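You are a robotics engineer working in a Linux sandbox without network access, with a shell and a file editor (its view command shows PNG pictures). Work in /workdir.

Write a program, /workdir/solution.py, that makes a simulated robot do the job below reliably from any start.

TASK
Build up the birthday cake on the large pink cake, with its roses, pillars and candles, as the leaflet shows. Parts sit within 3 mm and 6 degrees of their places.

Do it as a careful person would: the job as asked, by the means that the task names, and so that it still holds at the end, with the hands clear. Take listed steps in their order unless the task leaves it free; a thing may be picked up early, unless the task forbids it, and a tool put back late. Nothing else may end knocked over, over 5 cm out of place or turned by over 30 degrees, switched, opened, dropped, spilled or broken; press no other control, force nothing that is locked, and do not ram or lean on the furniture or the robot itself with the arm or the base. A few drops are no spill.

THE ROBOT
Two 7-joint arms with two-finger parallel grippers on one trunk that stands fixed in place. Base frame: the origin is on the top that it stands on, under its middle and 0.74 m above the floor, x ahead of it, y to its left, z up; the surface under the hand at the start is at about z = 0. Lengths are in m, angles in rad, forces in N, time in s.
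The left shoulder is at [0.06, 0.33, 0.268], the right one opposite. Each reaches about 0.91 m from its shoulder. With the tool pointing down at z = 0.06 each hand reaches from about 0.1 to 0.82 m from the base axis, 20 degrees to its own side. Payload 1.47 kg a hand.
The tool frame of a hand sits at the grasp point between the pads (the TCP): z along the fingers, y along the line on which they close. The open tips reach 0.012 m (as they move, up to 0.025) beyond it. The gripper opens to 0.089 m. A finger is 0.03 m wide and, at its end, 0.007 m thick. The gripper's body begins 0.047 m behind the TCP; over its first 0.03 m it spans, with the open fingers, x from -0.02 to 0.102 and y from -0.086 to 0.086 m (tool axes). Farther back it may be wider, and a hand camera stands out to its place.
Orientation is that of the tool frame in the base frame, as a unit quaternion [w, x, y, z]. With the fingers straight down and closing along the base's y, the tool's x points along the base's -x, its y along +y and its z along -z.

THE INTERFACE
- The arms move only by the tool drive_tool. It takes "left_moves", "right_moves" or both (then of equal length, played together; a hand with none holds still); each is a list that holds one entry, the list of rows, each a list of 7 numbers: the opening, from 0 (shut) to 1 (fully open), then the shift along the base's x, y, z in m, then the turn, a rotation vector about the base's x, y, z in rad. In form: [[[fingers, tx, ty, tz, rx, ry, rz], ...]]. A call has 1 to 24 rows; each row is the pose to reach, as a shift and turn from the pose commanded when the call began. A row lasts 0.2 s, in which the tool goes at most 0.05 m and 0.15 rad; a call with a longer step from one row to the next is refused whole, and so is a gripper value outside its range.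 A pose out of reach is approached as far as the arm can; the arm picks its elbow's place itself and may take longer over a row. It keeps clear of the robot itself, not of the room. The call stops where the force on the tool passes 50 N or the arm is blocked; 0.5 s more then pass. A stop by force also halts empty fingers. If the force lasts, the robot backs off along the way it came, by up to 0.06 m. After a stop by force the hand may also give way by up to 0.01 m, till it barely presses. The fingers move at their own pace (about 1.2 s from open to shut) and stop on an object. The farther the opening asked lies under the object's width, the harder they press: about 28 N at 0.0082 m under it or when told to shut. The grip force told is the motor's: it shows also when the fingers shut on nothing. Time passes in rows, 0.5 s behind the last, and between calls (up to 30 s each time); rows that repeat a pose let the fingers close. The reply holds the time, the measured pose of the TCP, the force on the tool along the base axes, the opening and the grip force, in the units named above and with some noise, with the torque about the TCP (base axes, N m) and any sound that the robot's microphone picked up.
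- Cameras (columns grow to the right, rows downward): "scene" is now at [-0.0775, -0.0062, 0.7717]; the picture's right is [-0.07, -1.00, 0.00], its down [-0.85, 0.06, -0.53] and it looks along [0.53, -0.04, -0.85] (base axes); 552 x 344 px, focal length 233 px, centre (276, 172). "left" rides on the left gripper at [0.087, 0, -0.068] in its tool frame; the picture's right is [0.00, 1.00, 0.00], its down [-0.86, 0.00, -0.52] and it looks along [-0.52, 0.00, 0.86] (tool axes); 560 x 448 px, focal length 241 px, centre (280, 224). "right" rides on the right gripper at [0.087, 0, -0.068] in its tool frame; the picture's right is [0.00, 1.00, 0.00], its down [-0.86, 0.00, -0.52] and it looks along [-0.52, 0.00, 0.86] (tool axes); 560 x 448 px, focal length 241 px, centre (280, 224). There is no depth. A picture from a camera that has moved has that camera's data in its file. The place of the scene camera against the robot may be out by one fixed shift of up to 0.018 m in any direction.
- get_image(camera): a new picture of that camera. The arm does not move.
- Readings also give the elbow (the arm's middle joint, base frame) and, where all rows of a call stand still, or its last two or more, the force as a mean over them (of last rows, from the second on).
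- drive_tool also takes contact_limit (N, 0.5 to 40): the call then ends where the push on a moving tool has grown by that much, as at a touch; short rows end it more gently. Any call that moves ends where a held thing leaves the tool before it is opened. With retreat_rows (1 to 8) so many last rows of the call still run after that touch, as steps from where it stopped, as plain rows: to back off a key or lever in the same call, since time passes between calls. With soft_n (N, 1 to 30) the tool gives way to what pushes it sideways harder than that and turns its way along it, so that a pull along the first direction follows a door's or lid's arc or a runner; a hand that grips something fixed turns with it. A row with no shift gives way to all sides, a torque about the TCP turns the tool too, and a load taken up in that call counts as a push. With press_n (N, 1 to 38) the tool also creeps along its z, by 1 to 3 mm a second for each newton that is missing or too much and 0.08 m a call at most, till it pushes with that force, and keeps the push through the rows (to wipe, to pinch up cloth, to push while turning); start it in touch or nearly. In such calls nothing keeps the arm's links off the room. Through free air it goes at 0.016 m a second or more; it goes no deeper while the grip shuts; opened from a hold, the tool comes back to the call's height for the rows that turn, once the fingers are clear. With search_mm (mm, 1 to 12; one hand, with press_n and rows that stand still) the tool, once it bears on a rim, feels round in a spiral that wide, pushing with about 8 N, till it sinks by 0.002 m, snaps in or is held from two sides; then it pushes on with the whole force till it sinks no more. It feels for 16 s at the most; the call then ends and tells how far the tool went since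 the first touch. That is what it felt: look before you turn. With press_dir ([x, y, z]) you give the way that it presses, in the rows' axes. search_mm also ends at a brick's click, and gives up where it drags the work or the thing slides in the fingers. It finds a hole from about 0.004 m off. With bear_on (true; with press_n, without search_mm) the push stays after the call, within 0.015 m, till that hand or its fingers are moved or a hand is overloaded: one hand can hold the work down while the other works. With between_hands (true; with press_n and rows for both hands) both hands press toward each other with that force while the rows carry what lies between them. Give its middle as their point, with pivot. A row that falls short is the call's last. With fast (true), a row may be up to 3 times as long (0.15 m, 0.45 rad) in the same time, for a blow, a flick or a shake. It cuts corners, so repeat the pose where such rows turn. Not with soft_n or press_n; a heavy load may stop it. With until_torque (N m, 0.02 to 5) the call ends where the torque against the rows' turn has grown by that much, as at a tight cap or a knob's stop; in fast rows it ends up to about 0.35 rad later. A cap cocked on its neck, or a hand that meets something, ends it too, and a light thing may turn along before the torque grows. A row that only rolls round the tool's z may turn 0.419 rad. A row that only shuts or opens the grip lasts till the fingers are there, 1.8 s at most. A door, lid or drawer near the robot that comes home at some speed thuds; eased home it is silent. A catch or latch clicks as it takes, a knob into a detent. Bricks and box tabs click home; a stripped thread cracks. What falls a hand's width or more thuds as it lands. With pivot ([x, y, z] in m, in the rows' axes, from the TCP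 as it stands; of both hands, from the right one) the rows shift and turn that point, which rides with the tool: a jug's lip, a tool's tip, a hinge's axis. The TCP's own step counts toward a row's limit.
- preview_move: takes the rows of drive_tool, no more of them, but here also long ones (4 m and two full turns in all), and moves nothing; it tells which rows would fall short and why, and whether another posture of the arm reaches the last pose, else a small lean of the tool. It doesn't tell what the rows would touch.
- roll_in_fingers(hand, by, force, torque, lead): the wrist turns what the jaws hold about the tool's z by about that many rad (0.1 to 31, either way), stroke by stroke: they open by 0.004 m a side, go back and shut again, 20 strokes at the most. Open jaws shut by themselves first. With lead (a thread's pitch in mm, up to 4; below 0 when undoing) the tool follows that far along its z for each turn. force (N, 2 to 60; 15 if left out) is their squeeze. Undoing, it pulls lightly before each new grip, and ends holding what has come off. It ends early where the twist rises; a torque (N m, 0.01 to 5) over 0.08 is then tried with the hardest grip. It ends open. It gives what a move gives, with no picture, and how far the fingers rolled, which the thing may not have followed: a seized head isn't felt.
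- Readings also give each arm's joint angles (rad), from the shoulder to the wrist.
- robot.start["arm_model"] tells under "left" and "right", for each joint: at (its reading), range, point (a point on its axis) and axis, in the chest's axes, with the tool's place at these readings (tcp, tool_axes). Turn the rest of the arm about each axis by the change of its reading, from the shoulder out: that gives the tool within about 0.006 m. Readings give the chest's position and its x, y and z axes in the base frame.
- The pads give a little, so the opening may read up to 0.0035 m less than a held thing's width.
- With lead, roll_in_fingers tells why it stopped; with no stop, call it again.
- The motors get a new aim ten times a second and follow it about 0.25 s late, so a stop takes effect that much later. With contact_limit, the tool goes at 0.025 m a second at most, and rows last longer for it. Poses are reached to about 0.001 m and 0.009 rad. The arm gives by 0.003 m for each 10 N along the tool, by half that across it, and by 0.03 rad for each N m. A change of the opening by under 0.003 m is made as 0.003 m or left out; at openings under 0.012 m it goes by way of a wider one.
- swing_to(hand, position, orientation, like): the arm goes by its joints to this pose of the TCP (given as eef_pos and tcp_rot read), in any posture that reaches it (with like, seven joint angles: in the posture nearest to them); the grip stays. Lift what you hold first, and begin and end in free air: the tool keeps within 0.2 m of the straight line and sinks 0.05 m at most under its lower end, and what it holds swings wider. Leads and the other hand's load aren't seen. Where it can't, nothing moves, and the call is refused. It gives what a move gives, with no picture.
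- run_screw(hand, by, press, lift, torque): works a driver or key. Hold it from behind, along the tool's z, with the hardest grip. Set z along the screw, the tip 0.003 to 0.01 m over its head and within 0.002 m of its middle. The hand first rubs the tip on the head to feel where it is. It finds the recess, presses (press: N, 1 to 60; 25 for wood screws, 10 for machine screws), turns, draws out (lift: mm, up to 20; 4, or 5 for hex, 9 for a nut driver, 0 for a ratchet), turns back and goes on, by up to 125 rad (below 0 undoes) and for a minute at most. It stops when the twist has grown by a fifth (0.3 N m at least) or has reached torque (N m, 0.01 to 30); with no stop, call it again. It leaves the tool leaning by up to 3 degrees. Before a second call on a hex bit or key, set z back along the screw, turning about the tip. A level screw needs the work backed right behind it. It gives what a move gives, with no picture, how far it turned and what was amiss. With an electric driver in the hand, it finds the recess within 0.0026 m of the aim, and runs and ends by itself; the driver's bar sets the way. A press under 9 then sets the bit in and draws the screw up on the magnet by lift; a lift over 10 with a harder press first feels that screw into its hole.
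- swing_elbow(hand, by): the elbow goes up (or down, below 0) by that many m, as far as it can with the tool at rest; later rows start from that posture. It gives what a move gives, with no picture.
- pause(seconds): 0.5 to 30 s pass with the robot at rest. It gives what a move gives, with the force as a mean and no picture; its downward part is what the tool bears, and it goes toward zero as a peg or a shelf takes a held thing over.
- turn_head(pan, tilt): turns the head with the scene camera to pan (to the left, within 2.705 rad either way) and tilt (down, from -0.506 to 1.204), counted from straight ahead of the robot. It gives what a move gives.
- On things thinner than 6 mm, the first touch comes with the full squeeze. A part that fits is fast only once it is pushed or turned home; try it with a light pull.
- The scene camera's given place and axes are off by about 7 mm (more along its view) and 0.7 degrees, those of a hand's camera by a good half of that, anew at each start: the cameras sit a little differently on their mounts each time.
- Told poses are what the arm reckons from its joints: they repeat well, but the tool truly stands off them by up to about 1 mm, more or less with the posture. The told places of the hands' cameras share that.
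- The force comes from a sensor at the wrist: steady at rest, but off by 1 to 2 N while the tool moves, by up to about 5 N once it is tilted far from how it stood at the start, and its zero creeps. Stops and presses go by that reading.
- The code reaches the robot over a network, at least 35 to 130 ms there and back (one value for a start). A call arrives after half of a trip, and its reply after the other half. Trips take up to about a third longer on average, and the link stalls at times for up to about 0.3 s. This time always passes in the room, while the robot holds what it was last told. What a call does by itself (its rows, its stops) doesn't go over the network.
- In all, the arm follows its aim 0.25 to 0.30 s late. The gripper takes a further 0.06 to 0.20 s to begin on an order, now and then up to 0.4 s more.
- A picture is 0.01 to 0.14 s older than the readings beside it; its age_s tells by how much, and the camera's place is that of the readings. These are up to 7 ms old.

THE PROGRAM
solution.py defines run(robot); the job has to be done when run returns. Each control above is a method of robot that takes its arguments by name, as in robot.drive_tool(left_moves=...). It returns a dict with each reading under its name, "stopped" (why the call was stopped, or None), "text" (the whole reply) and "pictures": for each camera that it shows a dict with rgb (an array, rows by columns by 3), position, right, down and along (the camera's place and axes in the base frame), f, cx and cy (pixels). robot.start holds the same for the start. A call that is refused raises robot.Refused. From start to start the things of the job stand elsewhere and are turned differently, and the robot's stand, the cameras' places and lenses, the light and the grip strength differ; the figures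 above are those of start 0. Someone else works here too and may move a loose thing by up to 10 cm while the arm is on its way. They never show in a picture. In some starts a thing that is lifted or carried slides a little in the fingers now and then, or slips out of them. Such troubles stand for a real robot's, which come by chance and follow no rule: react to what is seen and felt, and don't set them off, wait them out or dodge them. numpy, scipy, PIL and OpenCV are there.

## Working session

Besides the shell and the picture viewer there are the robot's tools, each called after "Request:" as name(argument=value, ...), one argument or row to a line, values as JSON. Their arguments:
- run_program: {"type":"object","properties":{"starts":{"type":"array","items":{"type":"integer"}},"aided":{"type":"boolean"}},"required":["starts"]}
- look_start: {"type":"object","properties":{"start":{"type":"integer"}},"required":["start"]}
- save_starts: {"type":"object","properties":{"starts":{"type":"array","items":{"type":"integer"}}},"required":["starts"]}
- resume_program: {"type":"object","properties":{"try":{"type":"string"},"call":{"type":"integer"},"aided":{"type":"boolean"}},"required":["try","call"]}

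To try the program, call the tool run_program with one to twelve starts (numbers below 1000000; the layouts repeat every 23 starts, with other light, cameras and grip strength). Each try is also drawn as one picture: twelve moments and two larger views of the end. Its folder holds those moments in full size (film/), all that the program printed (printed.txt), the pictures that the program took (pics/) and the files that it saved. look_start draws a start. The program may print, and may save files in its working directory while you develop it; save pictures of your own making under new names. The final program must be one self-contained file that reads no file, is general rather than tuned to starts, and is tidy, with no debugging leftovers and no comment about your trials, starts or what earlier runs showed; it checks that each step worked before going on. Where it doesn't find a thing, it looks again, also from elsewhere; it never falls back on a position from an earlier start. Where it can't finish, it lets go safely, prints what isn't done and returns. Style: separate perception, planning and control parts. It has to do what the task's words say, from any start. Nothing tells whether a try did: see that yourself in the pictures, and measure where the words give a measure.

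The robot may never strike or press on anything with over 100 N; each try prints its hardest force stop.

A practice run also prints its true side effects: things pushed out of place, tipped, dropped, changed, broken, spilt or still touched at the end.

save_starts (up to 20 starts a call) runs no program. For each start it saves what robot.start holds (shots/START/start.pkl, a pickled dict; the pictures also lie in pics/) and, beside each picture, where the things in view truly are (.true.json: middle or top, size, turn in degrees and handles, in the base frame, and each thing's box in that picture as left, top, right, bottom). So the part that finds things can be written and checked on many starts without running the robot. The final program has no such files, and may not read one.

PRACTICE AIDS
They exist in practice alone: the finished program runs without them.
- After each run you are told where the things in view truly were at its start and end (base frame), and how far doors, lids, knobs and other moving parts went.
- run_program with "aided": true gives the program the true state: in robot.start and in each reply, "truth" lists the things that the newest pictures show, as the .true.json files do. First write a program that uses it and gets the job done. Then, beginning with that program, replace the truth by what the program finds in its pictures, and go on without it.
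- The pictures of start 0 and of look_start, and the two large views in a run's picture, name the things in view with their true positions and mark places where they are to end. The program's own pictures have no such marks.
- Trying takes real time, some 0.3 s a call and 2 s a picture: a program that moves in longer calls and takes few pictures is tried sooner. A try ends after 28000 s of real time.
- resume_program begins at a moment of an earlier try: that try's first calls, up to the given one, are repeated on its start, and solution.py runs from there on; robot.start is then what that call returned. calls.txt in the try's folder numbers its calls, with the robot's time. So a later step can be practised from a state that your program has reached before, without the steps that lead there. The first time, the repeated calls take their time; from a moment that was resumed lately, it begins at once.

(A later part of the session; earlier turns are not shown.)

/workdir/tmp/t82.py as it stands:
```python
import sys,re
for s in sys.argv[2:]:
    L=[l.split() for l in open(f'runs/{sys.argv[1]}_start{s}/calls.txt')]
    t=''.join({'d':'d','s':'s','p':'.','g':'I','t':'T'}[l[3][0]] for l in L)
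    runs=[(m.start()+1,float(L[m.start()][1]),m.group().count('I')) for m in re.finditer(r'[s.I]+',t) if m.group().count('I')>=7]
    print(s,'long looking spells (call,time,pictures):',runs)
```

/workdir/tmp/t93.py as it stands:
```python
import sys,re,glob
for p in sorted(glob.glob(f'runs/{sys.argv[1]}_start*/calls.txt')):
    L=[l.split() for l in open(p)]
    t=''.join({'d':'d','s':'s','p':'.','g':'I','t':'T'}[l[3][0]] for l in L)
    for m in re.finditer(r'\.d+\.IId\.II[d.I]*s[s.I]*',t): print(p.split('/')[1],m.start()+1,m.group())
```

Request:
run_program(
  starts=[181,183,194,203,184,185,187,189,191,195,197,200],
)

```text
start 181: the program ran to its end; ended at 1379 s after 921 calls; force stops 0; side effects: none; picture: runs/042_start181/film.png
truly, at the start (base frame, m): large pink cake middle [0.465, -0.038, 0.049], turned 134.0 degrees; spiked cake pillar middle [0.76, -0.235, 0.021], turned 40.0 degrees; spiked cake pillar middle [0.668, -0.333, 0.022], turned -46.0 degrees; spiked cake pillar middle [0.559, -0.349, 0.022], turned 44.0 degrees; spiked cake pillar middle [0.677, -0.484, 0.011], turned -65.0 degrees; red sugar rose middle [0.5, -0.226, 0.029], turned 69.0 degrees; yellow sugar rose middle [0.691, -0.394, 0.029], turned -126.0 degrees; red sugar rose middle [0.728, -0.114, 0.029], turned 152.0 degrees; yellow sugar rose middle [0.524, -0.312, 0.029], turned -146.0 degrees; red sugar rose middle [0.651, -0.25, 0.029], turned 116.0 degrees; yellow sugar rose middle [0.633, -0.089, 0.029], turned 149.0 degrees; separator plate middle [0.597, -0.175, 0.03], turned 134.0 degrees; small white cake middle [0.22, 0.128, 0.066], turned 134.0 degrees; gold candle holder middle [0.636, 0.012, 0.017], turned -49.0 degrees; blue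 twist candle middle [0.398, 0.196, 0.039], turned 134.0 degrees; gold candle holder middle [0.601, 0.05, 0.017], turned 121.0 degrees
truly, at the end (base frame, m): large pink cake middle [0.465, -0.038, 0.049], turned 134.0 degrees; spiked cake pillar middle [0.465, 0.002, 0.101], turned 139.0 degrees; spiked cake pillar middle [0.505, -0.039, 0.101], turned 126.0 degrees; spiked cake pillar middle [0.464, -0.079, 0.101], turned -129.0 degrees; red sugar rose middle [0.538, -0.02, 0.086], turned -151.0 degrees; yellow sugar rose middle [0.485, 0.034, 0.086], turned 2.0 degrees; red sugar rose middle [0.413, 0.016, 0.086], turned -151.0 degrees; yellow sugar rose middle [0.393, -0.057, 0.086], turned 146.0 degrees; red sugar rose middle [0.444, -0.11, 0.086], turned 86.0 degrees; yellow sugar rose middle [0.516, -0.092, 0.086], turned 119.0 degrees; small white cake middle [0.465, -0.038, 0.17], turned 136.0 degrees; gold candle holder middle [0.436, -0.039, 0.196], turned 52.0 degrees; blue twist candle middle [0.496, -0.038, 0.229], turned 99.0 degrees; gold candle holder middle [0.464, -0.008, 0.196], turned 134.0 degrees; blue twist candle middle [0.464, -0.008, 0.229], turned 97.0 degrees; gold candle holder middle [0.465, -0.069, 0.196], turned -179.0 degrees
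The cake is built.

start 183: the program ran to its end; ended at 1348 s after 936 calls; force stops 0; side effects: none; picture: runs/042_start183/film.png
truly, at the start (base frame, m): large pink cake middle [0.489, -0.004, 0.049], turned -42.0 degrees; spiked cake pillar middle [0.852, -0.309, 0.011], turned 155.0 degrees; spiked cake pillar middle [0.635, -0.29, 0.021], turned 118.0 degrees; spiked cake pillar middle [0.677, -0.027, 0.036], turned 35.0 degrees; spiked cake pillar middle [0.552, -0.361, 0.013], turned 145.0 degrees; red sugar rose middle [0.716, -0.329, 0.029], turned -81.0 degrees; yellow sugar rose middle [0.699, -0.271, 0.029], turned 7.0 degrees; red sugar rose middle [0.832, -0.181, 0.019], turned 10.0 degrees; yellow sugar rose middle [0.728, -0.181, 0.024], turned -18.0 degrees; red sugar rose middle [0.641, -0.063, 0.029], turned 128.0 degrees; yellow sugar rose middle [0.482, -0.372, 0.011], turned 129.0 degrees; separator plate middle [0.598, -0.166, 0.03], turned 135.0 degrees; small white cake middle [0.216, 0.131, 0.066], turned 135.0 degrees; gold candle holder middle [0.265, -0.02, 0.027], turned 97.0 degrees; blue twist candle middle [0.392, 0.202, 0.039], turned 135.0 degrees; gold candle holder middle [0.279, -0.065, 0.017], turned -59.0 degrees
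truly, at the end (base frame, m): large pink cake middle [0.489, -0.004, 0.049], turned -42.0 degrees; spiked cake pillar middle [0.529, -0.002, 0.101], turned 60.0 degrees; spiked cake pillar middle [0.487, 0.036, 0.101], turned 148.0 degrees; red sugar rose middle [0.419, -0.027, 0.086], turned -163.0 degrees; yellow sugar rose middle [0.434, 0.046, 0.086], turned -56.0 degrees; red sugar rose middle [0.505, 0.069, 0.086], turned 105.0 degrees; yellow sugar rose middle [0.56, 0.019, 0.086], turned 51.0 degrees; red sugar rose middle [0.545, -0.055, 0.086], turned 5.0 degrees; yellow sugar rose middle [0.474, -0.077, 0.086], turned 9.0 degrees; small white cake middle [0.49, -0.004, 0.17], turned 137.0 degrees; gold candle holder middle [0.46, -0.005, 0.196], turned -139.0 degrees; blue twist candle middle [0.52, -0.003, 0.228], turned -86.0 degrees; gold candle holder middle [0.489, 0.026, 0.196], turned -73.0 degrees; blue twist candle middle [0.459, -0.006, 0.229], turned 71.0 degrees; gold candle holder middle [0.49, -0.034, 0.196], turned 17.0 degrees; blue twist candle middle [0.49, -0.034, 0.229], turned 69.0 degrees
The cake is built.

start 194: the program ran to its end; ended at 1336 s after 944 calls; force stops 0; side effects: none; picture: runs/042_start194/film.png
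truly, at the start (base frame, m): large pink cake middle [0.487, -0.033, 0.049], turned 133.0 degrees; spiked cake pillar middle [0.707, -0.434, 0.014], turned 13.0 degrees; spiked cake pillar middle [0.605, -0.253, 0.021], turned -75.0 degrees; spiked cake pillar middle [0.703, -0.063, 0.02], turned 145.0 degrees; spiked cake pillar middle [0.408, -0.178, 0.036], turned -79.0 degrees; red sugar rose middle [0.689, -0.115, 0.029], turned -122.0 degrees; yellow sugar rose middle [0.518, -0.202, 0.029], turned 52.0 degrees; red sugar rose middle [0.737, -0.183, 0.024], turned 25.0 degrees; yellow sugar rose middle [0.671, -0.35, 0.029], turned -41.0 degrees; red sugar rose middle [0.734, -0.354, 0.029], turned -46.0 degrees; yellow sugar rose middle [0.739, -0.324, 0.029], turned 4.0 degrees; separator plate middle [0.617, -0.173, 0.03], turned 133.0 degrees; small white cake middle [0.246, 0.139, 0.066], turned 133.0 degrees; gold candle holder middle [0.26, -0.119, 0.008], turned 134.0 degrees; blue twist candle middle [0.426, 0.202, 0.039], turned 133.0 degrees; gold candle holder middle [0.442, 0.181, 0.027], turned 38.0 degrees
truly, at the end (base frame, m): large pink cake middle [0.488, -0.034, 0.049], turned 133.0 degrees; spiked cake pillar middle [0.486, -0.073, 0.101], turned -5.0 degrees; spiked cake pillar middle [0.528, -0.035, 0.101], turned 29.0 degrees; spiked cake pillar middle [0.49, 0.006, 0.101], turned -43.0 degrees; red sugar rose middle [0.465, -0.104, 0.086], turned -149.0 degrees; yellow sugar rose middle [0.51, 0.038, 0.086], turned 101.0 degrees; red sugar rose middle [0.437, 0.022, 0.086], turned -21.0 degrees; yellow sugar rose middle [0.538, -0.089, 0.086], turned 29.0 degrees; red sugar rose middle [0.561, -0.017, 0.086], turned 64.0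 degrees; yellow sugar rose middle [0.414, -0.049, 0.086], turned -42.0 degrees; small white cake middle [0.488, -0.033, 0.17], turned 131.0 degrees; gold candle holder middle [0.518, -0.035, 0.196], turned 145.0 degrees; blue twist candle middle [0.49, -0.003, 0.229], turned -149.0 degrees; gold candle holder middle [0.49, -0.003, 0.196], turned 162.0 degrees; blue twist candle middle [0.485, -0.063, 0.229], turned 168.0 degrees; gold candle holder middle [0.485, -0.063, 0.196], turned -154.0 degrees
The cake is built.

start 203: the program ran to its end; ended at 1274 s after 877 calls; force stops 0; side effects: none; picture: runs/042_start203/film.png
truly, at the start (base frame, m): large pink cake middle [0.497, 0.161, 0.049], turned 88.0 degrees; spiked cake pillar middle [0.469, -0.227, 0.022], turned 110.0 degrees; spiked cake pillar middle [0.408, -0.285, 0.011], turned 104.0 degrees; spiked cake pillar middle [0.43, -0.153, 0.021], turned -63.0 degrees; spiked cake pillar middle [0.493, -0.157, 0.021], turned -170.0 degrees; red sugar rose middle [0.286, -0.171, 0.011], turned 93.0 degrees; yellow sugar rose middle [0.513, -0.207, 0.028], turned -137.0 degrees; red sugar rose middle [0.656, 0.156, 0.019], turned -120.0 degrees; yellow sugar rose middle [0.613, -0.073, 0.029], turned 174.0 degrees; red sugar rose middle [0.403, 0.002, 0.029], turned 113.0 degrees; yellow sugar rose middle [0.622, -0.181, 0.029], turned -63.0 degrees; separator plate middle [0.491, -0.029, 0.03], turned 88.0 degrees; small white cake middle [0.448, 0.452, 0.066], turned 88.0 degrees; gold candle holder middle [0.459, 0.339, 0.027], turned -143.0 degrees; blue twist candle middle [0.62, 0.371, 0.039], turned 88.0 degrees; gold candle holder middle [0.664, 0.423, 0.017],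 turned 51.0 degrees
truly, at the end (base frame, m): large pink cake middle [0.498, 0.16, 0.049], turned 88.0 degrees; spiked cake pillar middle [0.527, 0.187, 0.101], turned 7.0 degrees; spiked cake pillar middle [0.47, 0.189, 0.101], turned 6.0 degrees; red sugar rose middle [0.561, 0.121, 0.086], turned -96.0 degrees; yellow sugar rose middle [0.564, 0.196, 0.086], turned -52.0 degrees; red sugar rose middle [0.431, 0.126, 0.086], turned -127.0 degrees; yellow sugar rose middle [0.435, 0.2, 0.086], turned 166.0 degrees; red sugar rose middle [0.501, 0.235, 0.086], turned 153.0 degrees; yellow sugar rose middle [0.495, 0.086, 0.086], turned 77.0 degrees; small white cake middle [0.498, 0.16, 0.17], turned 87.0 degrees; gold candle holder middle [0.476, 0.139, 0.196], turned 60.0 degrees; blue twist candle middle [0.476, 0.138, 0.229], turned 47.0 degrees; gold candle holder middle [0.52, 0.18, 0.196], turned -80.0 degrees; blue twist candle middle [0.478, 0.182, 0.229], turned 137.0 degrees; gold candle holder middle [0.478, 0.182, 0.196], turned 112.0 degrees; blue twist candle middle [0.52, 0.18, 0.229], turned 47.0 degrees
The cake is built.

start 184: the program ran to its end; ended at 1375 s after 906 calls; force stops 0; side effects: none; picture: runs/042_start184/film.png
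truly, at the start (base frame, m): large pink cake middle [0.456, -0.016, 0.049], turned 134.0 degrees; spiked cake pillar middle [0.681, -0.339, 0.021], turned 29.0 degrees; spiked cake pillar middle [0.679, -0.394, 0.036], turned 171.0 degrees; spiked cake pillar middle [0.6, -0.216, 0.021], turned -135.0 degrees; spiked cake pillar middle [0.489, -0.196, 0.021], turned -62.0 degrees; red sugar rose middle [0.602, 0.039, 0.029], turned -90.0 degrees; yellow sugar rose middle [0.756, -0.119, 0.029], turned -81.0 degrees; red sugar rose middle [0.691, -0.298, 0.029], turned -112.0 degrees; yellow sugar rose middle [0.753, -0.299, 0.029], turned -87.0 degrees; red sugar rose middle [0.42, -0.187, 0.029], turned -119.0 degrees; yellow sugar rose middle [0.82, -0.173, 0.019], turned 124.0 degrees; separator plate middle [0.662, -0.074, 0.03], turned 43.0 degrees; small white cake middle [0.213, 0.153, 0.066], turned 134.0 degrees; gold candle holder middle [0.575, 0.068, 0.027], turned 122.0 degrees; blue twist candle middle [0.392, 0.219, 0.039], turned 134.0 degrees; gold candle holder middle [0.264, -0.017, 0.027], turned -87.0 degrees
truly, at the end (base frame, m): large pink cake middle [0.456, -0.016, 0.049], turned 134.0 degrees; spiked cake pillar middle [0.458, 0.024, 0.101], turned -99.0 degrees; spiked cake pillar middle [0.417, -0.015, 0.101], turned 58.0 degrees; spiked cake pillar middle [0.497, -0.018, 0.101], turned -115.0 degrees; red sugar rose middle [0.529, 0.002, 0.086], turned -142.0 degrees; yellow sugar rose middle [0.478, 0.056, 0.086], turned -5.0 degrees; red sugar rose middle [0.405, 0.038, 0.086], turned 176.0 degrees; yellow sugar rose middle [0.383, -0.034, 0.086], turned 109.0 degrees; red sugar rose middle [0.435, -0.088, 0.086], turned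 -19.0 degrees; small white cake middle [0.458, -0.015, 0.17], turned 133.0 degrees; gold candle holder middle [0.457, -0.045, 0.196], turned 104.0 degrees; blue twist candle middle [0.488, -0.016, 0.229], turned -179.0 degrees; gold candle holder middle [0.459, 0.015, 0.196], turned 12.0 degrees; blue twist candle middle [0.457, -0.044, 0.229], turned -122.0 degrees; gold candle holder middle [0.488, -0.016, 0.196], turned 58.0 degrees; blue twist candle middle [0.427, -0.015, 0.229], turned 64.0 degrees
The cake is built.

start 185: the program ran to its end; ended at 1302 s after 919 calls; force stops 0; side effects: none; picture: runs/042_start185/film.png
truly, at the start (base frame, m): large pink cake middle [0.463, -0.021, 0.049], turned 134.0 degrees; spiked cake pillar middle [0.545, -0.332, 0.036], turned 128.0 degrees; spiked cake pillar middle [0.637, -0.428, 0.036], turned -59.0 degrees; spiked cake pillar middle [0.773, -0.084, 0.011], turned -137.0 degrees; spiked cake pillar middle [0.651, -0.284, 0.021], turned 132.0 degrees; red sugar rose middle [0.848, -0.246, 0.019], turned -64.0 degrees; yellow sugar rose middle [0.695, -0.067, 0.029], turned -57.0 degrees; red sugar rose middle [0.711, -0.299, 0.029], turned 82.0 degrees; yellow sugar rose middle [0.75, -0.336, 0.019], turned -157.0 degrees; red sugar rose middle [0.496, -0.255, 0.029], turned -143.0 degrees; yellow sugar rose middle [0.416, -0.187, 0.029], turned 101.0 degrees; separator plate middle [0.595, -0.158, 0.03], turned 134.0 degrees; small white cake middle [0.219, 0.146, 0.066], turned 134.0 degrees; gold candle holder middle [0.298, 0.01, 0.027], turned 143.0 degrees; blue twist candle middle [0.397, 0.214, 0.039], turned 134.0 degrees; gold candle holder middle [0.315, 0.068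, 0.027], turned 36.0 degrees
truly, at the end (base frame, m): large pink cake middle [0.463, -0.021, 0.049], turned 134.0 degrees; spiked cake pillar middle [0.464, 0.019, 0.101], turned -7.0 degrees; spiked cake pillar middle [0.503, -0.021, 0.101], turned 141.0 degrees; red sugar rose middle [0.411, 0.033, 0.086], turned 46.0 degrees; red sugar rose middle [0.536, -0.003, 0.086], turned -30.0 degrees; yellow sugar rose middle [0.485, 0.051, 0.086], turned -165.0 degrees; small white cake middle [0.464, -0.021, 0.17], turned 134.0 degrees; gold candle holder middle [0.494, -0.021, 0.196], turned 144.0 degrees; blue twist candle middle [0.464, 0.01, 0.229], turned 4.0 degrees; gold candle holder middle [0.464, 0.01, 0.196], turned -156.0 degrees; blue twist candle middle [0.464, -0.051, 0.229], turned 81.0 degrees; gold candle holder middle [0.434, -0.021, 0.196], turned -126.0 degrees; blue twist candle middle [0.434, -0.021, 0.229], turned 64.0 degrees; gold candle holder middle [0.464, -0.051, 0.196], turned -9.0 degrees; blue twist candle middle [0.494, -0.021, 0.229], turned -86.0 degrees; cake leaflet middle [0.36, -0.443, 0.133], turned 154.0 degrees
The cake is built.

start 187: the program ran to its end; ended at 1240 s after 865 calls; force stops 0; side effects: none; picture: runs/042_start187/film.png
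truly, at the start (base frame, m): large pink cake middle [0.463, -0.032, 0.049], turned 135.0 degrees; spiked cake pillar middle [0.429, -0.236, 0.014], turned -23.0 degrees; spiked cake pillar middle [0.404, -0.177, 0.019], turned 152.0 degrees; spiked cake pillar middle [0.569, -0.234, 0.021], turned 46.0 degrees; spiked cake pillar middle [0.578, -0.368, 0.036], turned -131.0 degrees; red sugar rose middle [0.679, -0.401, 0.029], turned -12.0 degrees; yellow sugar rose middle [0.82, -0.166, 0.019], turned -25.0 degrees; red sugar rose middle [0.761, -0.314, 0.029], turned -71.0 degrees; yellow sugar rose middle [0.632, -0.3, 0.029], turned 85.0 degrees; red sugar rose middle [0.648, -0.007, 0.029], turned 141.0 degrees; yellow sugar rose middle [0.689, -0.061, 0.029], turned -42.0 degrees; separator plate middle [0.598, -0.166, 0.03], turned 135.0 degrees; small white cake middle [0.216, 0.131, 0.066], turned 135.0 degrees; gold candle holder middle [0.487, 0.142, 0.027], turned 162.0 degrees; blue twist candle middle [0.392, 0.202, 0.039], turned 135.0 degrees; gold candle holder middle [0.18, 0.026, 0.017], turned 130.0 degrees
truly, at the end (base frame, m): large pink cake middle [0.463, -0.032, 0.049], turned 135.0 degrees; spiked cake pillar middle [0.463, 0.008, 0.101], turned -11.0 degrees; spiked cake pillar middle [0.503, -0.032, 0.101], turned 36.0 degrees; spiked cake pillar middle [0.423, -0.031, 0.101], turned -67.0 degrees; red sugar rose middle [0.444, -0.104, 0.086], turned 121.0 degrees; red sugar rose middle [0.41, 0.022, 0.086], turned 139.0 degrees; yellow sugar rose middle [0.39, -0.051, 0.086], turned 145.0 degrees; red sugar rose middle [0.536, -0.012, 0.086], turned 23.0 degrees; yellow sugar rose middle [0.482, 0.041, 0.086], turned -60.0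 degrees; small white cake middle [0.464, -0.032, 0.17], turned 135.0 degrees; gold candle holder middle [0.494, -0.031, 0.196], turned 54.0 degrees; blue twist candle middle [0.494, -0.031, 0.228], turned 173.0 degrees; gold candle holder middle [0.464, -0.062, 0.196], turned 146.0 degrees; blue twist candle middle [0.433, -0.032, 0.229], turned -171.0 degrees; gold candle holder middle [0.433, -0.032, 0.196], turned 132.0 degrees; blue twist candle middle [0.464, -0.002, 0.229], turned 68.0 degrees
The cake is built.

start 189: the program ran to its end; ended at 1451 s after 924 calls; force stops 0; side effects: none; picture: runs/042_start189/film.png
truly, at the start (base frame, m): large pink cake middle [0.466, -0.041, 0.049], turned 135.0 degrees; spiked cake pillar middle [0.653, -0.27, 0.022], turned -107.0 degrees; spiked cake pillar middle [0.692, -0.072, 0.021], turned 37.0 degrees; spiked cake pillar middle [0.596, -0.256, 0.022], turned -54.0 degrees; spiked cake pillar middle [0.475, -0.296, 0.011], turned -147.0 degrees; red sugar rose middle [0.726, -0.339, 0.029], turned 93.0 degrees; yellow sugar rose middle [0.787, -0.143, 0.019], turned 7.0 degrees; red sugar rose middle [0.676, -0.14, 0.021], turned 82.0 degrees; yellow sugar rose middle [0.655, -0.43, 0.029], turned 159.0 degrees; red sugar rose middle [0.691, -0.375, 0.029], turned 88.0 degrees; yellow sugar rose middle [0.738, -0.288, 0.029], turned -49.0 degrees; separator plate middle [0.6, -0.176, 0.03], turned 135.0 degrees; small white cake middle [0.218, 0.122, 0.066], turned 135.0 degrees; gold candle holder middle [0.4, 0.155, 0.027], turned 156.0 degrees; blue twist candle middle [0.395, 0.192, 0.039], turned 135.0 degrees; gold candle holder middle [0.269, -0.035, 0.027], turned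 51.0 degrees
truly, at the end (base frame, m): large pink cake middle [0.466, -0.041, 0.049], turned 135.0 degrees; spiked cake pillar middle [0.466, -0.001, 0.101], turned 157.0 degrees; spiked cake pillar middle [0.506, -0.041, 0.101], turned -114.0 degrees; spiked cake pillar middle [0.426, -0.042, 0.101], turned -8.0 degrees; red sugar rose middle [0.446, -0.114, 0.086], turned 161.0 degrees; red sugar rose middle [0.538, -0.022, 0.086], turned 81.0 degrees; yellow sugar rose middle [0.485, 0.031, 0.086], turned -19.0 degrees; red sugar rose middle [0.412, 0.011, 0.086], turned -11.0 degrees; yellow sugar rose middle [0.393, -0.06, 0.086], turned -47.0 degrees; small white cake middle [0.466, -0.042, 0.17], turned 136.0 degrees; gold candle holder middle [0.496, -0.042, 0.196], turned -24.0 degrees; blue twist candle middle [0.496, -0.043, 0.229], turned 67.0 degrees; gold candle holder middle [0.466, -0.012, 0.196], turned 157.0 degrees; blue twist candle middle [0.465, -0.073, 0.229], turned 97.0 degrees; gold candle holder middle [0.466, -0.072, 0.196], turned -134.0 degrees; blue twist candle middle [0.466, -0.011, 0.229], turned -167.0 degrees
The cake is built.

start 191: the program ran to its end; ended at 1398 s after 909 calls; force stops 0; side effects: none; picture: runs/042_start191/film.png
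truly, at the start (base frame, m): large pink cake middle [0.466, -0.032, 0.049], turned 135.0 degrees; spiked cake pillar middle [0.786, -0.33, 0.014], turned 105.0 degrees; spiked cake pillar middle [0.541, -0.328, 0.036], turned -30.0 degrees; spiked cake pillar middle [0.49, -0.236, 0.021], turned 179.0 degrees; spiked cake pillar middle [0.635, -0.45, 0.011], turned 77.0 degrees; red sugar rose middle [0.73, -0.368, 0.019], turned 4.0 degrees; yellow sugar rose middle [0.682, -0.084, 0.029], turned 3.0 degrees; red sugar rose middle [0.632, -0.277, 0.029], turned -166.0 degrees; yellow sugar rose middle [0.683, -0.322, 0.029], turned 12.0 degrees; red sugar rose middle [0.613, 0.043, 0.019], turned -163.0 degrees; yellow sugar rose middle [0.712, -0.285, 0.029], turned -96.0 degrees; separator plate middle [0.602, -0.165, 0.03], turned 135.0 degrees; small white cake middle [0.218, 0.129, 0.066], turned 135.0 degrees; gold candle holder middle [0.354, -0.191, 0.017], turned -170.0 degrees; blue twist candle middle [0.394, 0.201, 0.039], turned 135.0 degrees; gold candle holder middle [0.577, 0.063, 0.018], turned -50.0 degrees
truly, at the end (base frame, m): large pink cake middle [0.466, -0.032, 0.049], turned 135.0 degrees; spiked cake pillar middle [0.466, 0.008, 0.101], turned 113.0 degrees; spiked cake pillar middle [0.506, -0.032, 0.101], turned -67.0 degrees; red sugar rose middle [0.412, 0.021, 0.086], turned -115.0 degrees; yellow sugar rose middle [0.519, -0.084, 0.086], turned -17.0 degrees; yellow sugar rose middle [0.485, 0.041, 0.086], turned 63.0 degrees; red sugar rose middle [0.538, -0.012, 0.086], turned 119.0 degrees; yellow sugar rose middle [0.394, -0.052, 0.086], turned -66.0 degrees; small white cake middle [0.466, -0.033, 0.17], turned 135.0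 degrees; gold candle holder middle [0.496, -0.033, 0.196], turned -87.0 degrees; blue twist candle middle [0.495, -0.033, 0.229], turned -159.0 degrees; gold candle holder middle [0.466, -0.063, 0.196], turned -114.0 degrees; blue twist candle middle [0.466, -0.003, 0.229], turned 68.0 degrees; gold candle holder middle [0.437, -0.033, 0.196], turned -172.0 degrees; blue twist candle middle [0.465, -0.062, 0.229], turned 69.0 degrees; gold candle holder middle [0.466, -0.003, 0.196], turned 126.0 degrees
The cake is built.

start 195: the program ran to its end; ended at 1223 s after 859 calls; force stops 0; side effects: none; picture: runs/042_start195/film.png
truly, at the start (base frame, m): large pink cake middle [0.502, 0.144, 0.049], turned 90.0 degrees; spiked cake pillar middle [0.505, -0.169, 0.022], turned 158.0 degrees; spiked cake pillar middle [0.428, -0.249, 0.021], turned -16.0 degrees; spiked cake pillar middle [0.323, -0.181, 0.011], turned 7.0 degrees; spiked cake pillar middle [0.329, 0.222, 0.011], turned -10.0 degrees; red sugar rose middle [0.641, -0.156, 0.029], turned -30.0 degrees; yellow sugar rose middle [0.428, -0.163, 0.029], turned 142.0 degrees; red sugar rose middle [0.514, -0.258, 0.029], turned 28.0 degrees; yellow sugar rose middle [0.584, -0.272, 0.029], turned -38.0 degrees; red sugar rose middle [0.659, -0.259, 0.019], turned -54.0 degrees; yellow sugar rose middle [0.66, 0.088, 0.019], turned 26.0 degrees; separator plate middle [0.503, -0.046, 0.03], turned 90.0 degrees; small white cake middle [0.441, 0.434, 0.066], turned 90.0 degrees; gold candle holder middle [0.597, 0.304, 0.027], turned -2.0 degrees; blue twist candle middle [0.616, 0.36, 0.039], turned 90.0 degrees; gold candle holder middle [0.651, 0.25, 0.027], turned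 -21.0 degrees
truly, at the end (base frame, m): large pink cake middle [0.502, 0.144, 0.049], turned 90.0 degrees; spiked cake pillar middle [0.531, 0.173, 0.101], turned 64.0 degrees; spiked cake pillar middle [0.474, 0.173, 0.101], turned -42.0 degrees; red sugar rose middle [0.568, 0.108, 0.086], turned 57.0 degrees; yellow sugar rose middle [0.437, 0.181, 0.086], turned 125.0 degrees; red sugar rose middle [0.438, 0.107, 0.086], turned -3.0 degrees; yellow sugar rose middle [0.568, 0.182, 0.086], turned 131.0 degrees; red sugar rose middle [0.502, 0.219, 0.086], turned 120.0 degrees; yellow sugar rose middle [0.503, 0.069, 0.086], turned 7.0 degrees; small white cake middle [0.504, 0.145, 0.17], turned 92.0 degrees; gold candle holder middle [0.482, 0.165, 0.196], turned -110.0 degrees; blue twist candle middle [0.483, 0.123, 0.229], turned -5.0 degrees; gold candle holder middle [0.483, 0.122, 0.196], turned -58.0 degrees; blue twist candle middle [0.525, 0.166, 0.228], turned 70.0 degrees; gold candle holder middle [0.524, 0.166, 0.196], turned -145.0 degrees; blue twist candle middle [0.482, 0.165, 0.229], turned 145.0 degrees
The cake is built.

start 197: the program ran to its end; ended at 1390 s after 955 calls; force stops 0; side effects: none; picture: runs/042_start197/film.png
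truly, at the start (base frame, m): large pink cake middle [0.428, -0.055, 0.049], turned 132.0 degrees; spiked cake pillar middle [0.579, -0.449, 0.019], turned -86.0 degrees; spiked cake pillar middle [0.643, -0.336, 0.022], turned -144.0 degrees; spiked cake pillar middle [0.586, -0.015, 0.019], turned -60.0 degrees; spiked cake pillar middle [0.599, -0.289, 0.022], turned 143.0 degrees; red sugar rose middle [0.664, -0.121, 0.029], turned 116.0 degrees; yellow sugar rose middle [0.672, -0.368, 0.029], turned 41.0 degrees; red sugar rose middle [0.772, -0.293, 0.029], turned 100.0 degrees; yellow sugar rose middle [0.446, -0.411, 0.014], turned -26.0 degrees; red sugar rose middle [0.641, -0.426, 0.029], turned 138.0 degrees; yellow sugar rose middle [0.802, -0.239, 0.016], turned 138.0 degrees; separator plate middle [0.556, -0.196, 0.03], turned 132.0 degrees; small white cake middle [0.188, 0.119, 0.066], turned 132.0 degrees; gold candle holder middle [0.581, -0.103, 0.027], turned 37.0 degrees; blue twist candle middle [0.368, 0.181, 0.039], turned 132.0 degrees; gold candle holder middle [0.327, 0.074, 0.027], turned 116.0 degrees
truly, at the end (base frame, m): large pink cake middle [0.428, -0.055, 0.049], turned 132.0 degrees; spiked cake pillar middle [0.388, -0.053, 0.101], turned 82.0 degrees; spiked cake pillar middle [0.426, -0.095, 0.101], turned -144.0 degrees; spiked cake pillar middle [0.43, -0.015, 0.101], turned -27.0 degrees; spiked cake pillar middle [0.468, -0.058, 0.101], turned 124.0 degrees; red sugar rose middle [0.405, -0.126, 0.086], turned 85.0 degrees; yellow sugar rose middle [0.354, -0.071, 0.086], turned 165.0 degrees; red sugar rose middle [0.501, -0.039, 0.086], turned -170.0 degrees; yellow sugar rose middle [0.478, -0.111, 0.086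], turned 57.0 degrees; red sugar rose middle [0.377, 0.001, 0.086], turned -153.0 degrees; yellow sugar rose middle [0.45, 0.017, 0.086], turned 3.0 degrees; small white cake middle [0.429, -0.055, 0.17], turned 132.0 degrees; gold candle holder middle [0.399, -0.054, 0.196], turned -46.0 degrees; blue twist candle middle [0.459, -0.056, 0.229], turned 124.0 degrees; gold candle holder middle [0.428, -0.086, 0.196], turned 143.0 degrees; blue twist candle middle [0.4, -0.054, 0.229], turned 93.0 degrees
The cake is built.

start 200: the program ran to its end; ended at 1560 s after 950 calls; force stops 0; side effects: none; picture: runs/042_start200/film.png
truly, at the start (base frame, m): large pink cake middle [0.463, -0.032, 0.049], turned 135.0 degrees; spiked cake pillar middle [0.828, -0.269, 0.036], turned 31.0 degrees; spiked cake pillar middle [0.641, -0.263, 0.022], turned 140.0 degrees; spiked cake pillar middle [0.777, -0.31, 0.022], turned 136.0 degrees; spiked cake pillar middle [0.47, -0.337, 0.011], turned 60.0 degrees; red sugar rose middle [0.696, -0.089, 0.029], turned 29.0 degrees; yellow sugar rose middle [0.67, -0.331, 0.029], turned 26.0 degrees; red sugar rose middle [0.809, -0.159, 0.019], turned -51.0 degrees; yellow sugar rose middle [0.633, -0.42, 0.019], turned 164.0 degrees; red sugar rose middle [0.658, -0.109, 0.029], turned -50.0 degrees; yellow sugar rose middle [0.733, -0.185, 0.024], turned -40.0 degrees; separator plate middle [0.598, -0.166, 0.03], turned 135.0 degrees; small white cake middle [0.216, 0.131, 0.066], turned 135.0 degrees; gold candle holder middle [0.619, 0.01, 0.027], turned -157.0 degrees; blue twist candle middle [0.392, 0.202, 0.039], turned 135.0 degrees; gold candle holder middle [0.327, 0.03, 0.027],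 turned -98.0 degrees
truly, at the end (base frame, m): large pink cake middle [0.463, -0.032, 0.049], turned 135.0 degrees; spiked cake pillar middle [0.503, -0.032, 0.101], turned 142.0 degrees; spiked cake pillar middle [0.463, -0.072, 0.101], turned 113.0 degrees; spiked cake pillar middle [0.463, 0.008, 0.101], turned 128.0 degrees; red sugar rose middle [0.536, -0.012, 0.086], turned 86.0 degrees; yellow sugar rose middle [0.483, 0.04, 0.086], turned 83.0 degrees; red sugar rose middle [0.41, 0.021, 0.086], turned 48.0 degrees; yellow sugar rose middle [0.516, -0.084, 0.086], turned -143.0 degrees; red sugar rose middle [0.444, -0.104, 0.086], turned 4.0 degrees; yellow sugar rose middle [0.39, -0.051, 0.086], turned -89.0 degrees; small white cake middle [0.464, -0.032, 0.17], turned 135.0 degrees; blue twist candle middle [0.493, -0.032, 0.229], turned 143.0 degrees; gold candle holder middle [0.493, -0.032, 0.196], turned 136.0 degrees; blue twist candle middle [0.434, -0.033, 0.229], turned -113.0 degrees; gold candle holder middle [0.464, -0.063, 0.196], turned -106.0 degrees; blue twist candle middle [0.463, -0.002, 0.229], turned 82.0 degrees
The cake is built.
```

```bash
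cd /workdir; cat tmp/t91.py; cat > tmp/t117.py <<'E'
import numpy as np
# large cake xy, yaw; small xy, yaw; holders and candles xy
D={181:((465,-38),134,(465,-38),136,[(436,-39),(496,-38),(464,-8),(465,-69)]),
183:((489,-4),-42,(490,-4),137,[(460,-5),(520,-3),(489,26),(459,-6),(490,-34)]),
194:((488,-34),133,(488,-33),131,[(518,-35),(490,-3),(485,-63)]),
203:((498,160),88,(498,160),87,[(476,139),(476,138),(520,180),(478,182)]),
184:((456,-16),134,(458,-15),133,[(457,-45),(488,-16),(459,15),(457,-44),(427,-15)]),
185:((463,-21),134,(464,-21),134,[(494,-21),(464,10),(464,-51),(434,-21)]),
187:((463,-32),135,(464,-32),135,[(494,-31),(464,-62),(433,-32),(464,-2)]),
189:((466,-41),135,(466,-42),136,[(496,-42),(496,-43),(466,-12),(465,-73),(466,-72),(466,-11)]),
191:((466,-32),135,(466,-33),135,[(496,-33),(495,-33),(466,-63),(466,-3),(437,-33),(465,-62)]),
195:((502,144),90,(504,145),92,[(482,165),(483,123),(483,122),(525,166),(524,166)]),
197:((428,-55),132,(429,-55),132,[(399,-54),(459,-56),(428,-86),(400,-54)]),
200:((463,-32),135,(464,-32),135,[(493,-32),(434,-33),(464,-63),(463,-2)])}
for s,(c,y,sm,sy,H) in D.items():
    c=np.array(c); a=np.radians(y+45+90*np.arange(4)); P=c+30*np.c_[np.cos(a),np.sin(a)]
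    print(s,'small %.1f mm %d deg'%(np.hypot(*(np.array(sm)-c)),(sy-y+45)%90-45),'worst top part %.1f'%max(np.hypot(*(P-h).T).min() for h in np.array(H)))
E
python3 tmp/t117.py; python3 tmp/t93.py 042; python3 tmp/t82.py 042 181 183 194 203 184 185 187 189 191 195 197 200 2>&1 | head -40
```

```text
import numpy as np,glob,json,sys
from PIL import Image,ImageDraw
from t90 import D; C={k:v[0][:2] for k,v in D.items()}
keys=[int(a) for a in sys.argv[1:]]
W=330;H=400
M=Image.new('RGB',(W*6,H*len(keys)//2))
for i,s in enumerate(keys):
    c=np.array([*C[s],160])/1000
    js=sorted(glob.glob(f'runs/034_start{s}/pics/*.json'),key=lambda p:int(p.split('/')[-1].split('_')[0]))[::-1]
    picked=[]
    for p in js[:8]:
        j=json.load(open(p)); R=np.array([j['right'],j['down'],j['along']]); e=np.array(j['position'])
        az=np.arctan2(*(e-c)[1::-1])
        P=np.array([c+[x,y,z] for x in(-.07,.07) for y in(-.07,.07) for z in(-.09,.11)]); q=(P-e)@R.T; uv=q[:,:2]/q[:,2:]*j['f']+[j['cx'],j['cy']]
        picked.append((p,uv,az))
    sel=[picked[0]]
    while len(sel)<3: sel.append(max(picked,key=lambda x:min(abs(np.angle(np.exp(1j*(x[2]-y[2])))) for y in sel)))
    for k,(p,uv,az) in enumerate(sel):
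        lo=np.maximum(uv.min(0),0); hi=np.minimum(uv.max(0),[560,448]); im=Image.open(p[:-4]+'png').crop((*lo.astype(int),*hi.astype(int)))
        f=min(W/im.width,H/im.height); im=im.resize((int(im.width*f),int(im.height*f)),Image.LANCZOS); ImageDraw.Draw(im).text((3,3),f'{s} {p.split("/")[-1][:-5]}',fill='yellow')
        M.paste(im,(W*(3*(i%2)+k),H*(i//2)))
M.save('tmp/m.png')
181 small 0.0 mm 2 deg worst top part 1.8
183 small 1.0 mm -1 deg worst top part 1.6
194 small 1.0 mm -2 deg worst top part 2.2
203 small 0.0 mm -1 deg worst top part 1.5
184 small 2.2 mm -1 deg worst top part 2.7
185 small 1.0 mm 0 deg worst top part 1.5
187 small 1.0 mm 0 deg worst top part 1.4
189 small 1.0 mm 1 deg worst top part 2.2
191 small 1.0 mm 0 deg worst top part 1.4
195 small 2.2 mm 2 deg worst top part 2.3
197 small 1.0 mm 0 deg worst top part 2.0
200 small 1.0 mm 0 deg worst top part 1.4
042_start181 563 .d.IId.IId.IId.IId.IId.d.dddds.Iss.Isss.Is.I
042_start183 550 .d.IId.IId.IId.IId.d.dddds.Is.I
042_start184 498 .d.IId.IId.IId.IId.d.dddds.Is.Isss.Iss.I
042_start185 565 .d.IId.IId.IIdd.IId.d.dddds.Is.Iss.Iss.I
042_start187 509 .d.IId.IId.IId.IId.d.dddds.Is.Is.Isss.I
042_start189 548 .d.IId.IId.IId.IId.d.dddds.Is.Is.Iss.Is.Is.I
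042_start191 512 .d.IId.IId.IId.IId.d.dddds.Iss.Iss.Iss.I
042_start194 536 .d.IId.IId.IId.IId.d.ddddsss.Iss.I
042_start195 498 .d.IId.IId.IId.IId.d.dddds.Is.I
042_start197 602 .d.IId.IId.IId.IId.d.dddds.Iss.Iss.Is.I
042_start200 600 .d.IId.IId.IId.IId.d.dddds.Is.Is.Iss.I
042_start203 539 .d.IId.IId.IId.IId.d.dddds.Is.Is.Iss.I
181 long looking spells (call,time,pictures): [(1, 7.9, 20)]
183 long looking spells (call,time,pictures): [(1, 4.7, 20), (74, 142.5, 7)]
194 long looking spells (call,time,pictures): [(1, 5.7, 20), (616, 884.1, 11)]
203 long looking spells (call,time,pictures): [(1, 5.9, 20), (488, 752.9, 15)]
184 long looking spells (call,time,pictures): [(1, 3.9, 20), (796, 1217.6, 9)]
185 long looking spells (call,time,pictures): [(1, 2.9, 20)]
187 long looking spells (call,time,pictures): [(1, 4.8, 20)]
189 long looking spells (call,time,pictures): [(1, 4.7, 20)]
191 long looking spells (call,time,pictures): [(1, 4.7, 20)]
195 long looking spells (call,time,pictures): [(1, 5.7, 20)]
197 long looking spells (call,time,pictures): [(1, 4.8, 20)]
200 long looking spells (call,time,pictures): [(1, 4.8, 22), (268, 530.3, 8)]
```

```bash
cd /workdir; cat > tmp/t118.py <<'E'
import numpy as np,glob,json,sys
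from PIL import Image,ImageDraw
src=open('tmp/t117.py').read(); exec(src[:src.index('for s,')]); C={k:v[0] for k,v in D.items()}
exec(open('tmp/t91.py').read().split('\n',3)[3].replace('034_start','042_start'))
E
python3 tmp/t118.py 181 183 194 203 184 185; cp tmp/m.png tmp/m1.png; python3 tmp/t118.py 187 189 191 195 197 200; cmp solution.py runs/042_start181/solution.py && echo same; grep -n -i -E "open\(|pickle|truth|print\(|start [0-9]|trial|debug|TODO" solution.py; sed -n 1,30p solution.py
```

```text
same
2945:        print(f'Stopped: {error}.')
2948:    print('Not in place: ' + ', '.join(undone) + '.' if undone else 'The cake is built.')
"""Builds the two-tier birthday cake that the leaflet shows.

The order is the leaflet's: roses, pillars, separator plate, small cake, holders, candles.
The file has five parts: geometry, models, perception, planning and control.
Lengths are in metres and angles in radians. A pose is a 4 x 4 matrix in the base frame.
"""
import collections
import contextlib
import copy
import functools
import itertools

import cv2
import numpy as np
from scipy import ndimage, optimize
from scipy.spatial.transform import Rotation

# ======================================================================================
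# Geometry
# ======================================================================================

MM = 0.001
UP = np.array([0.0, 0.0, 1.0])


def norm(vectors):
    return np.sqrt(np.einsum('...i,...i', vectors, vectors))


def unit(vectors):
```

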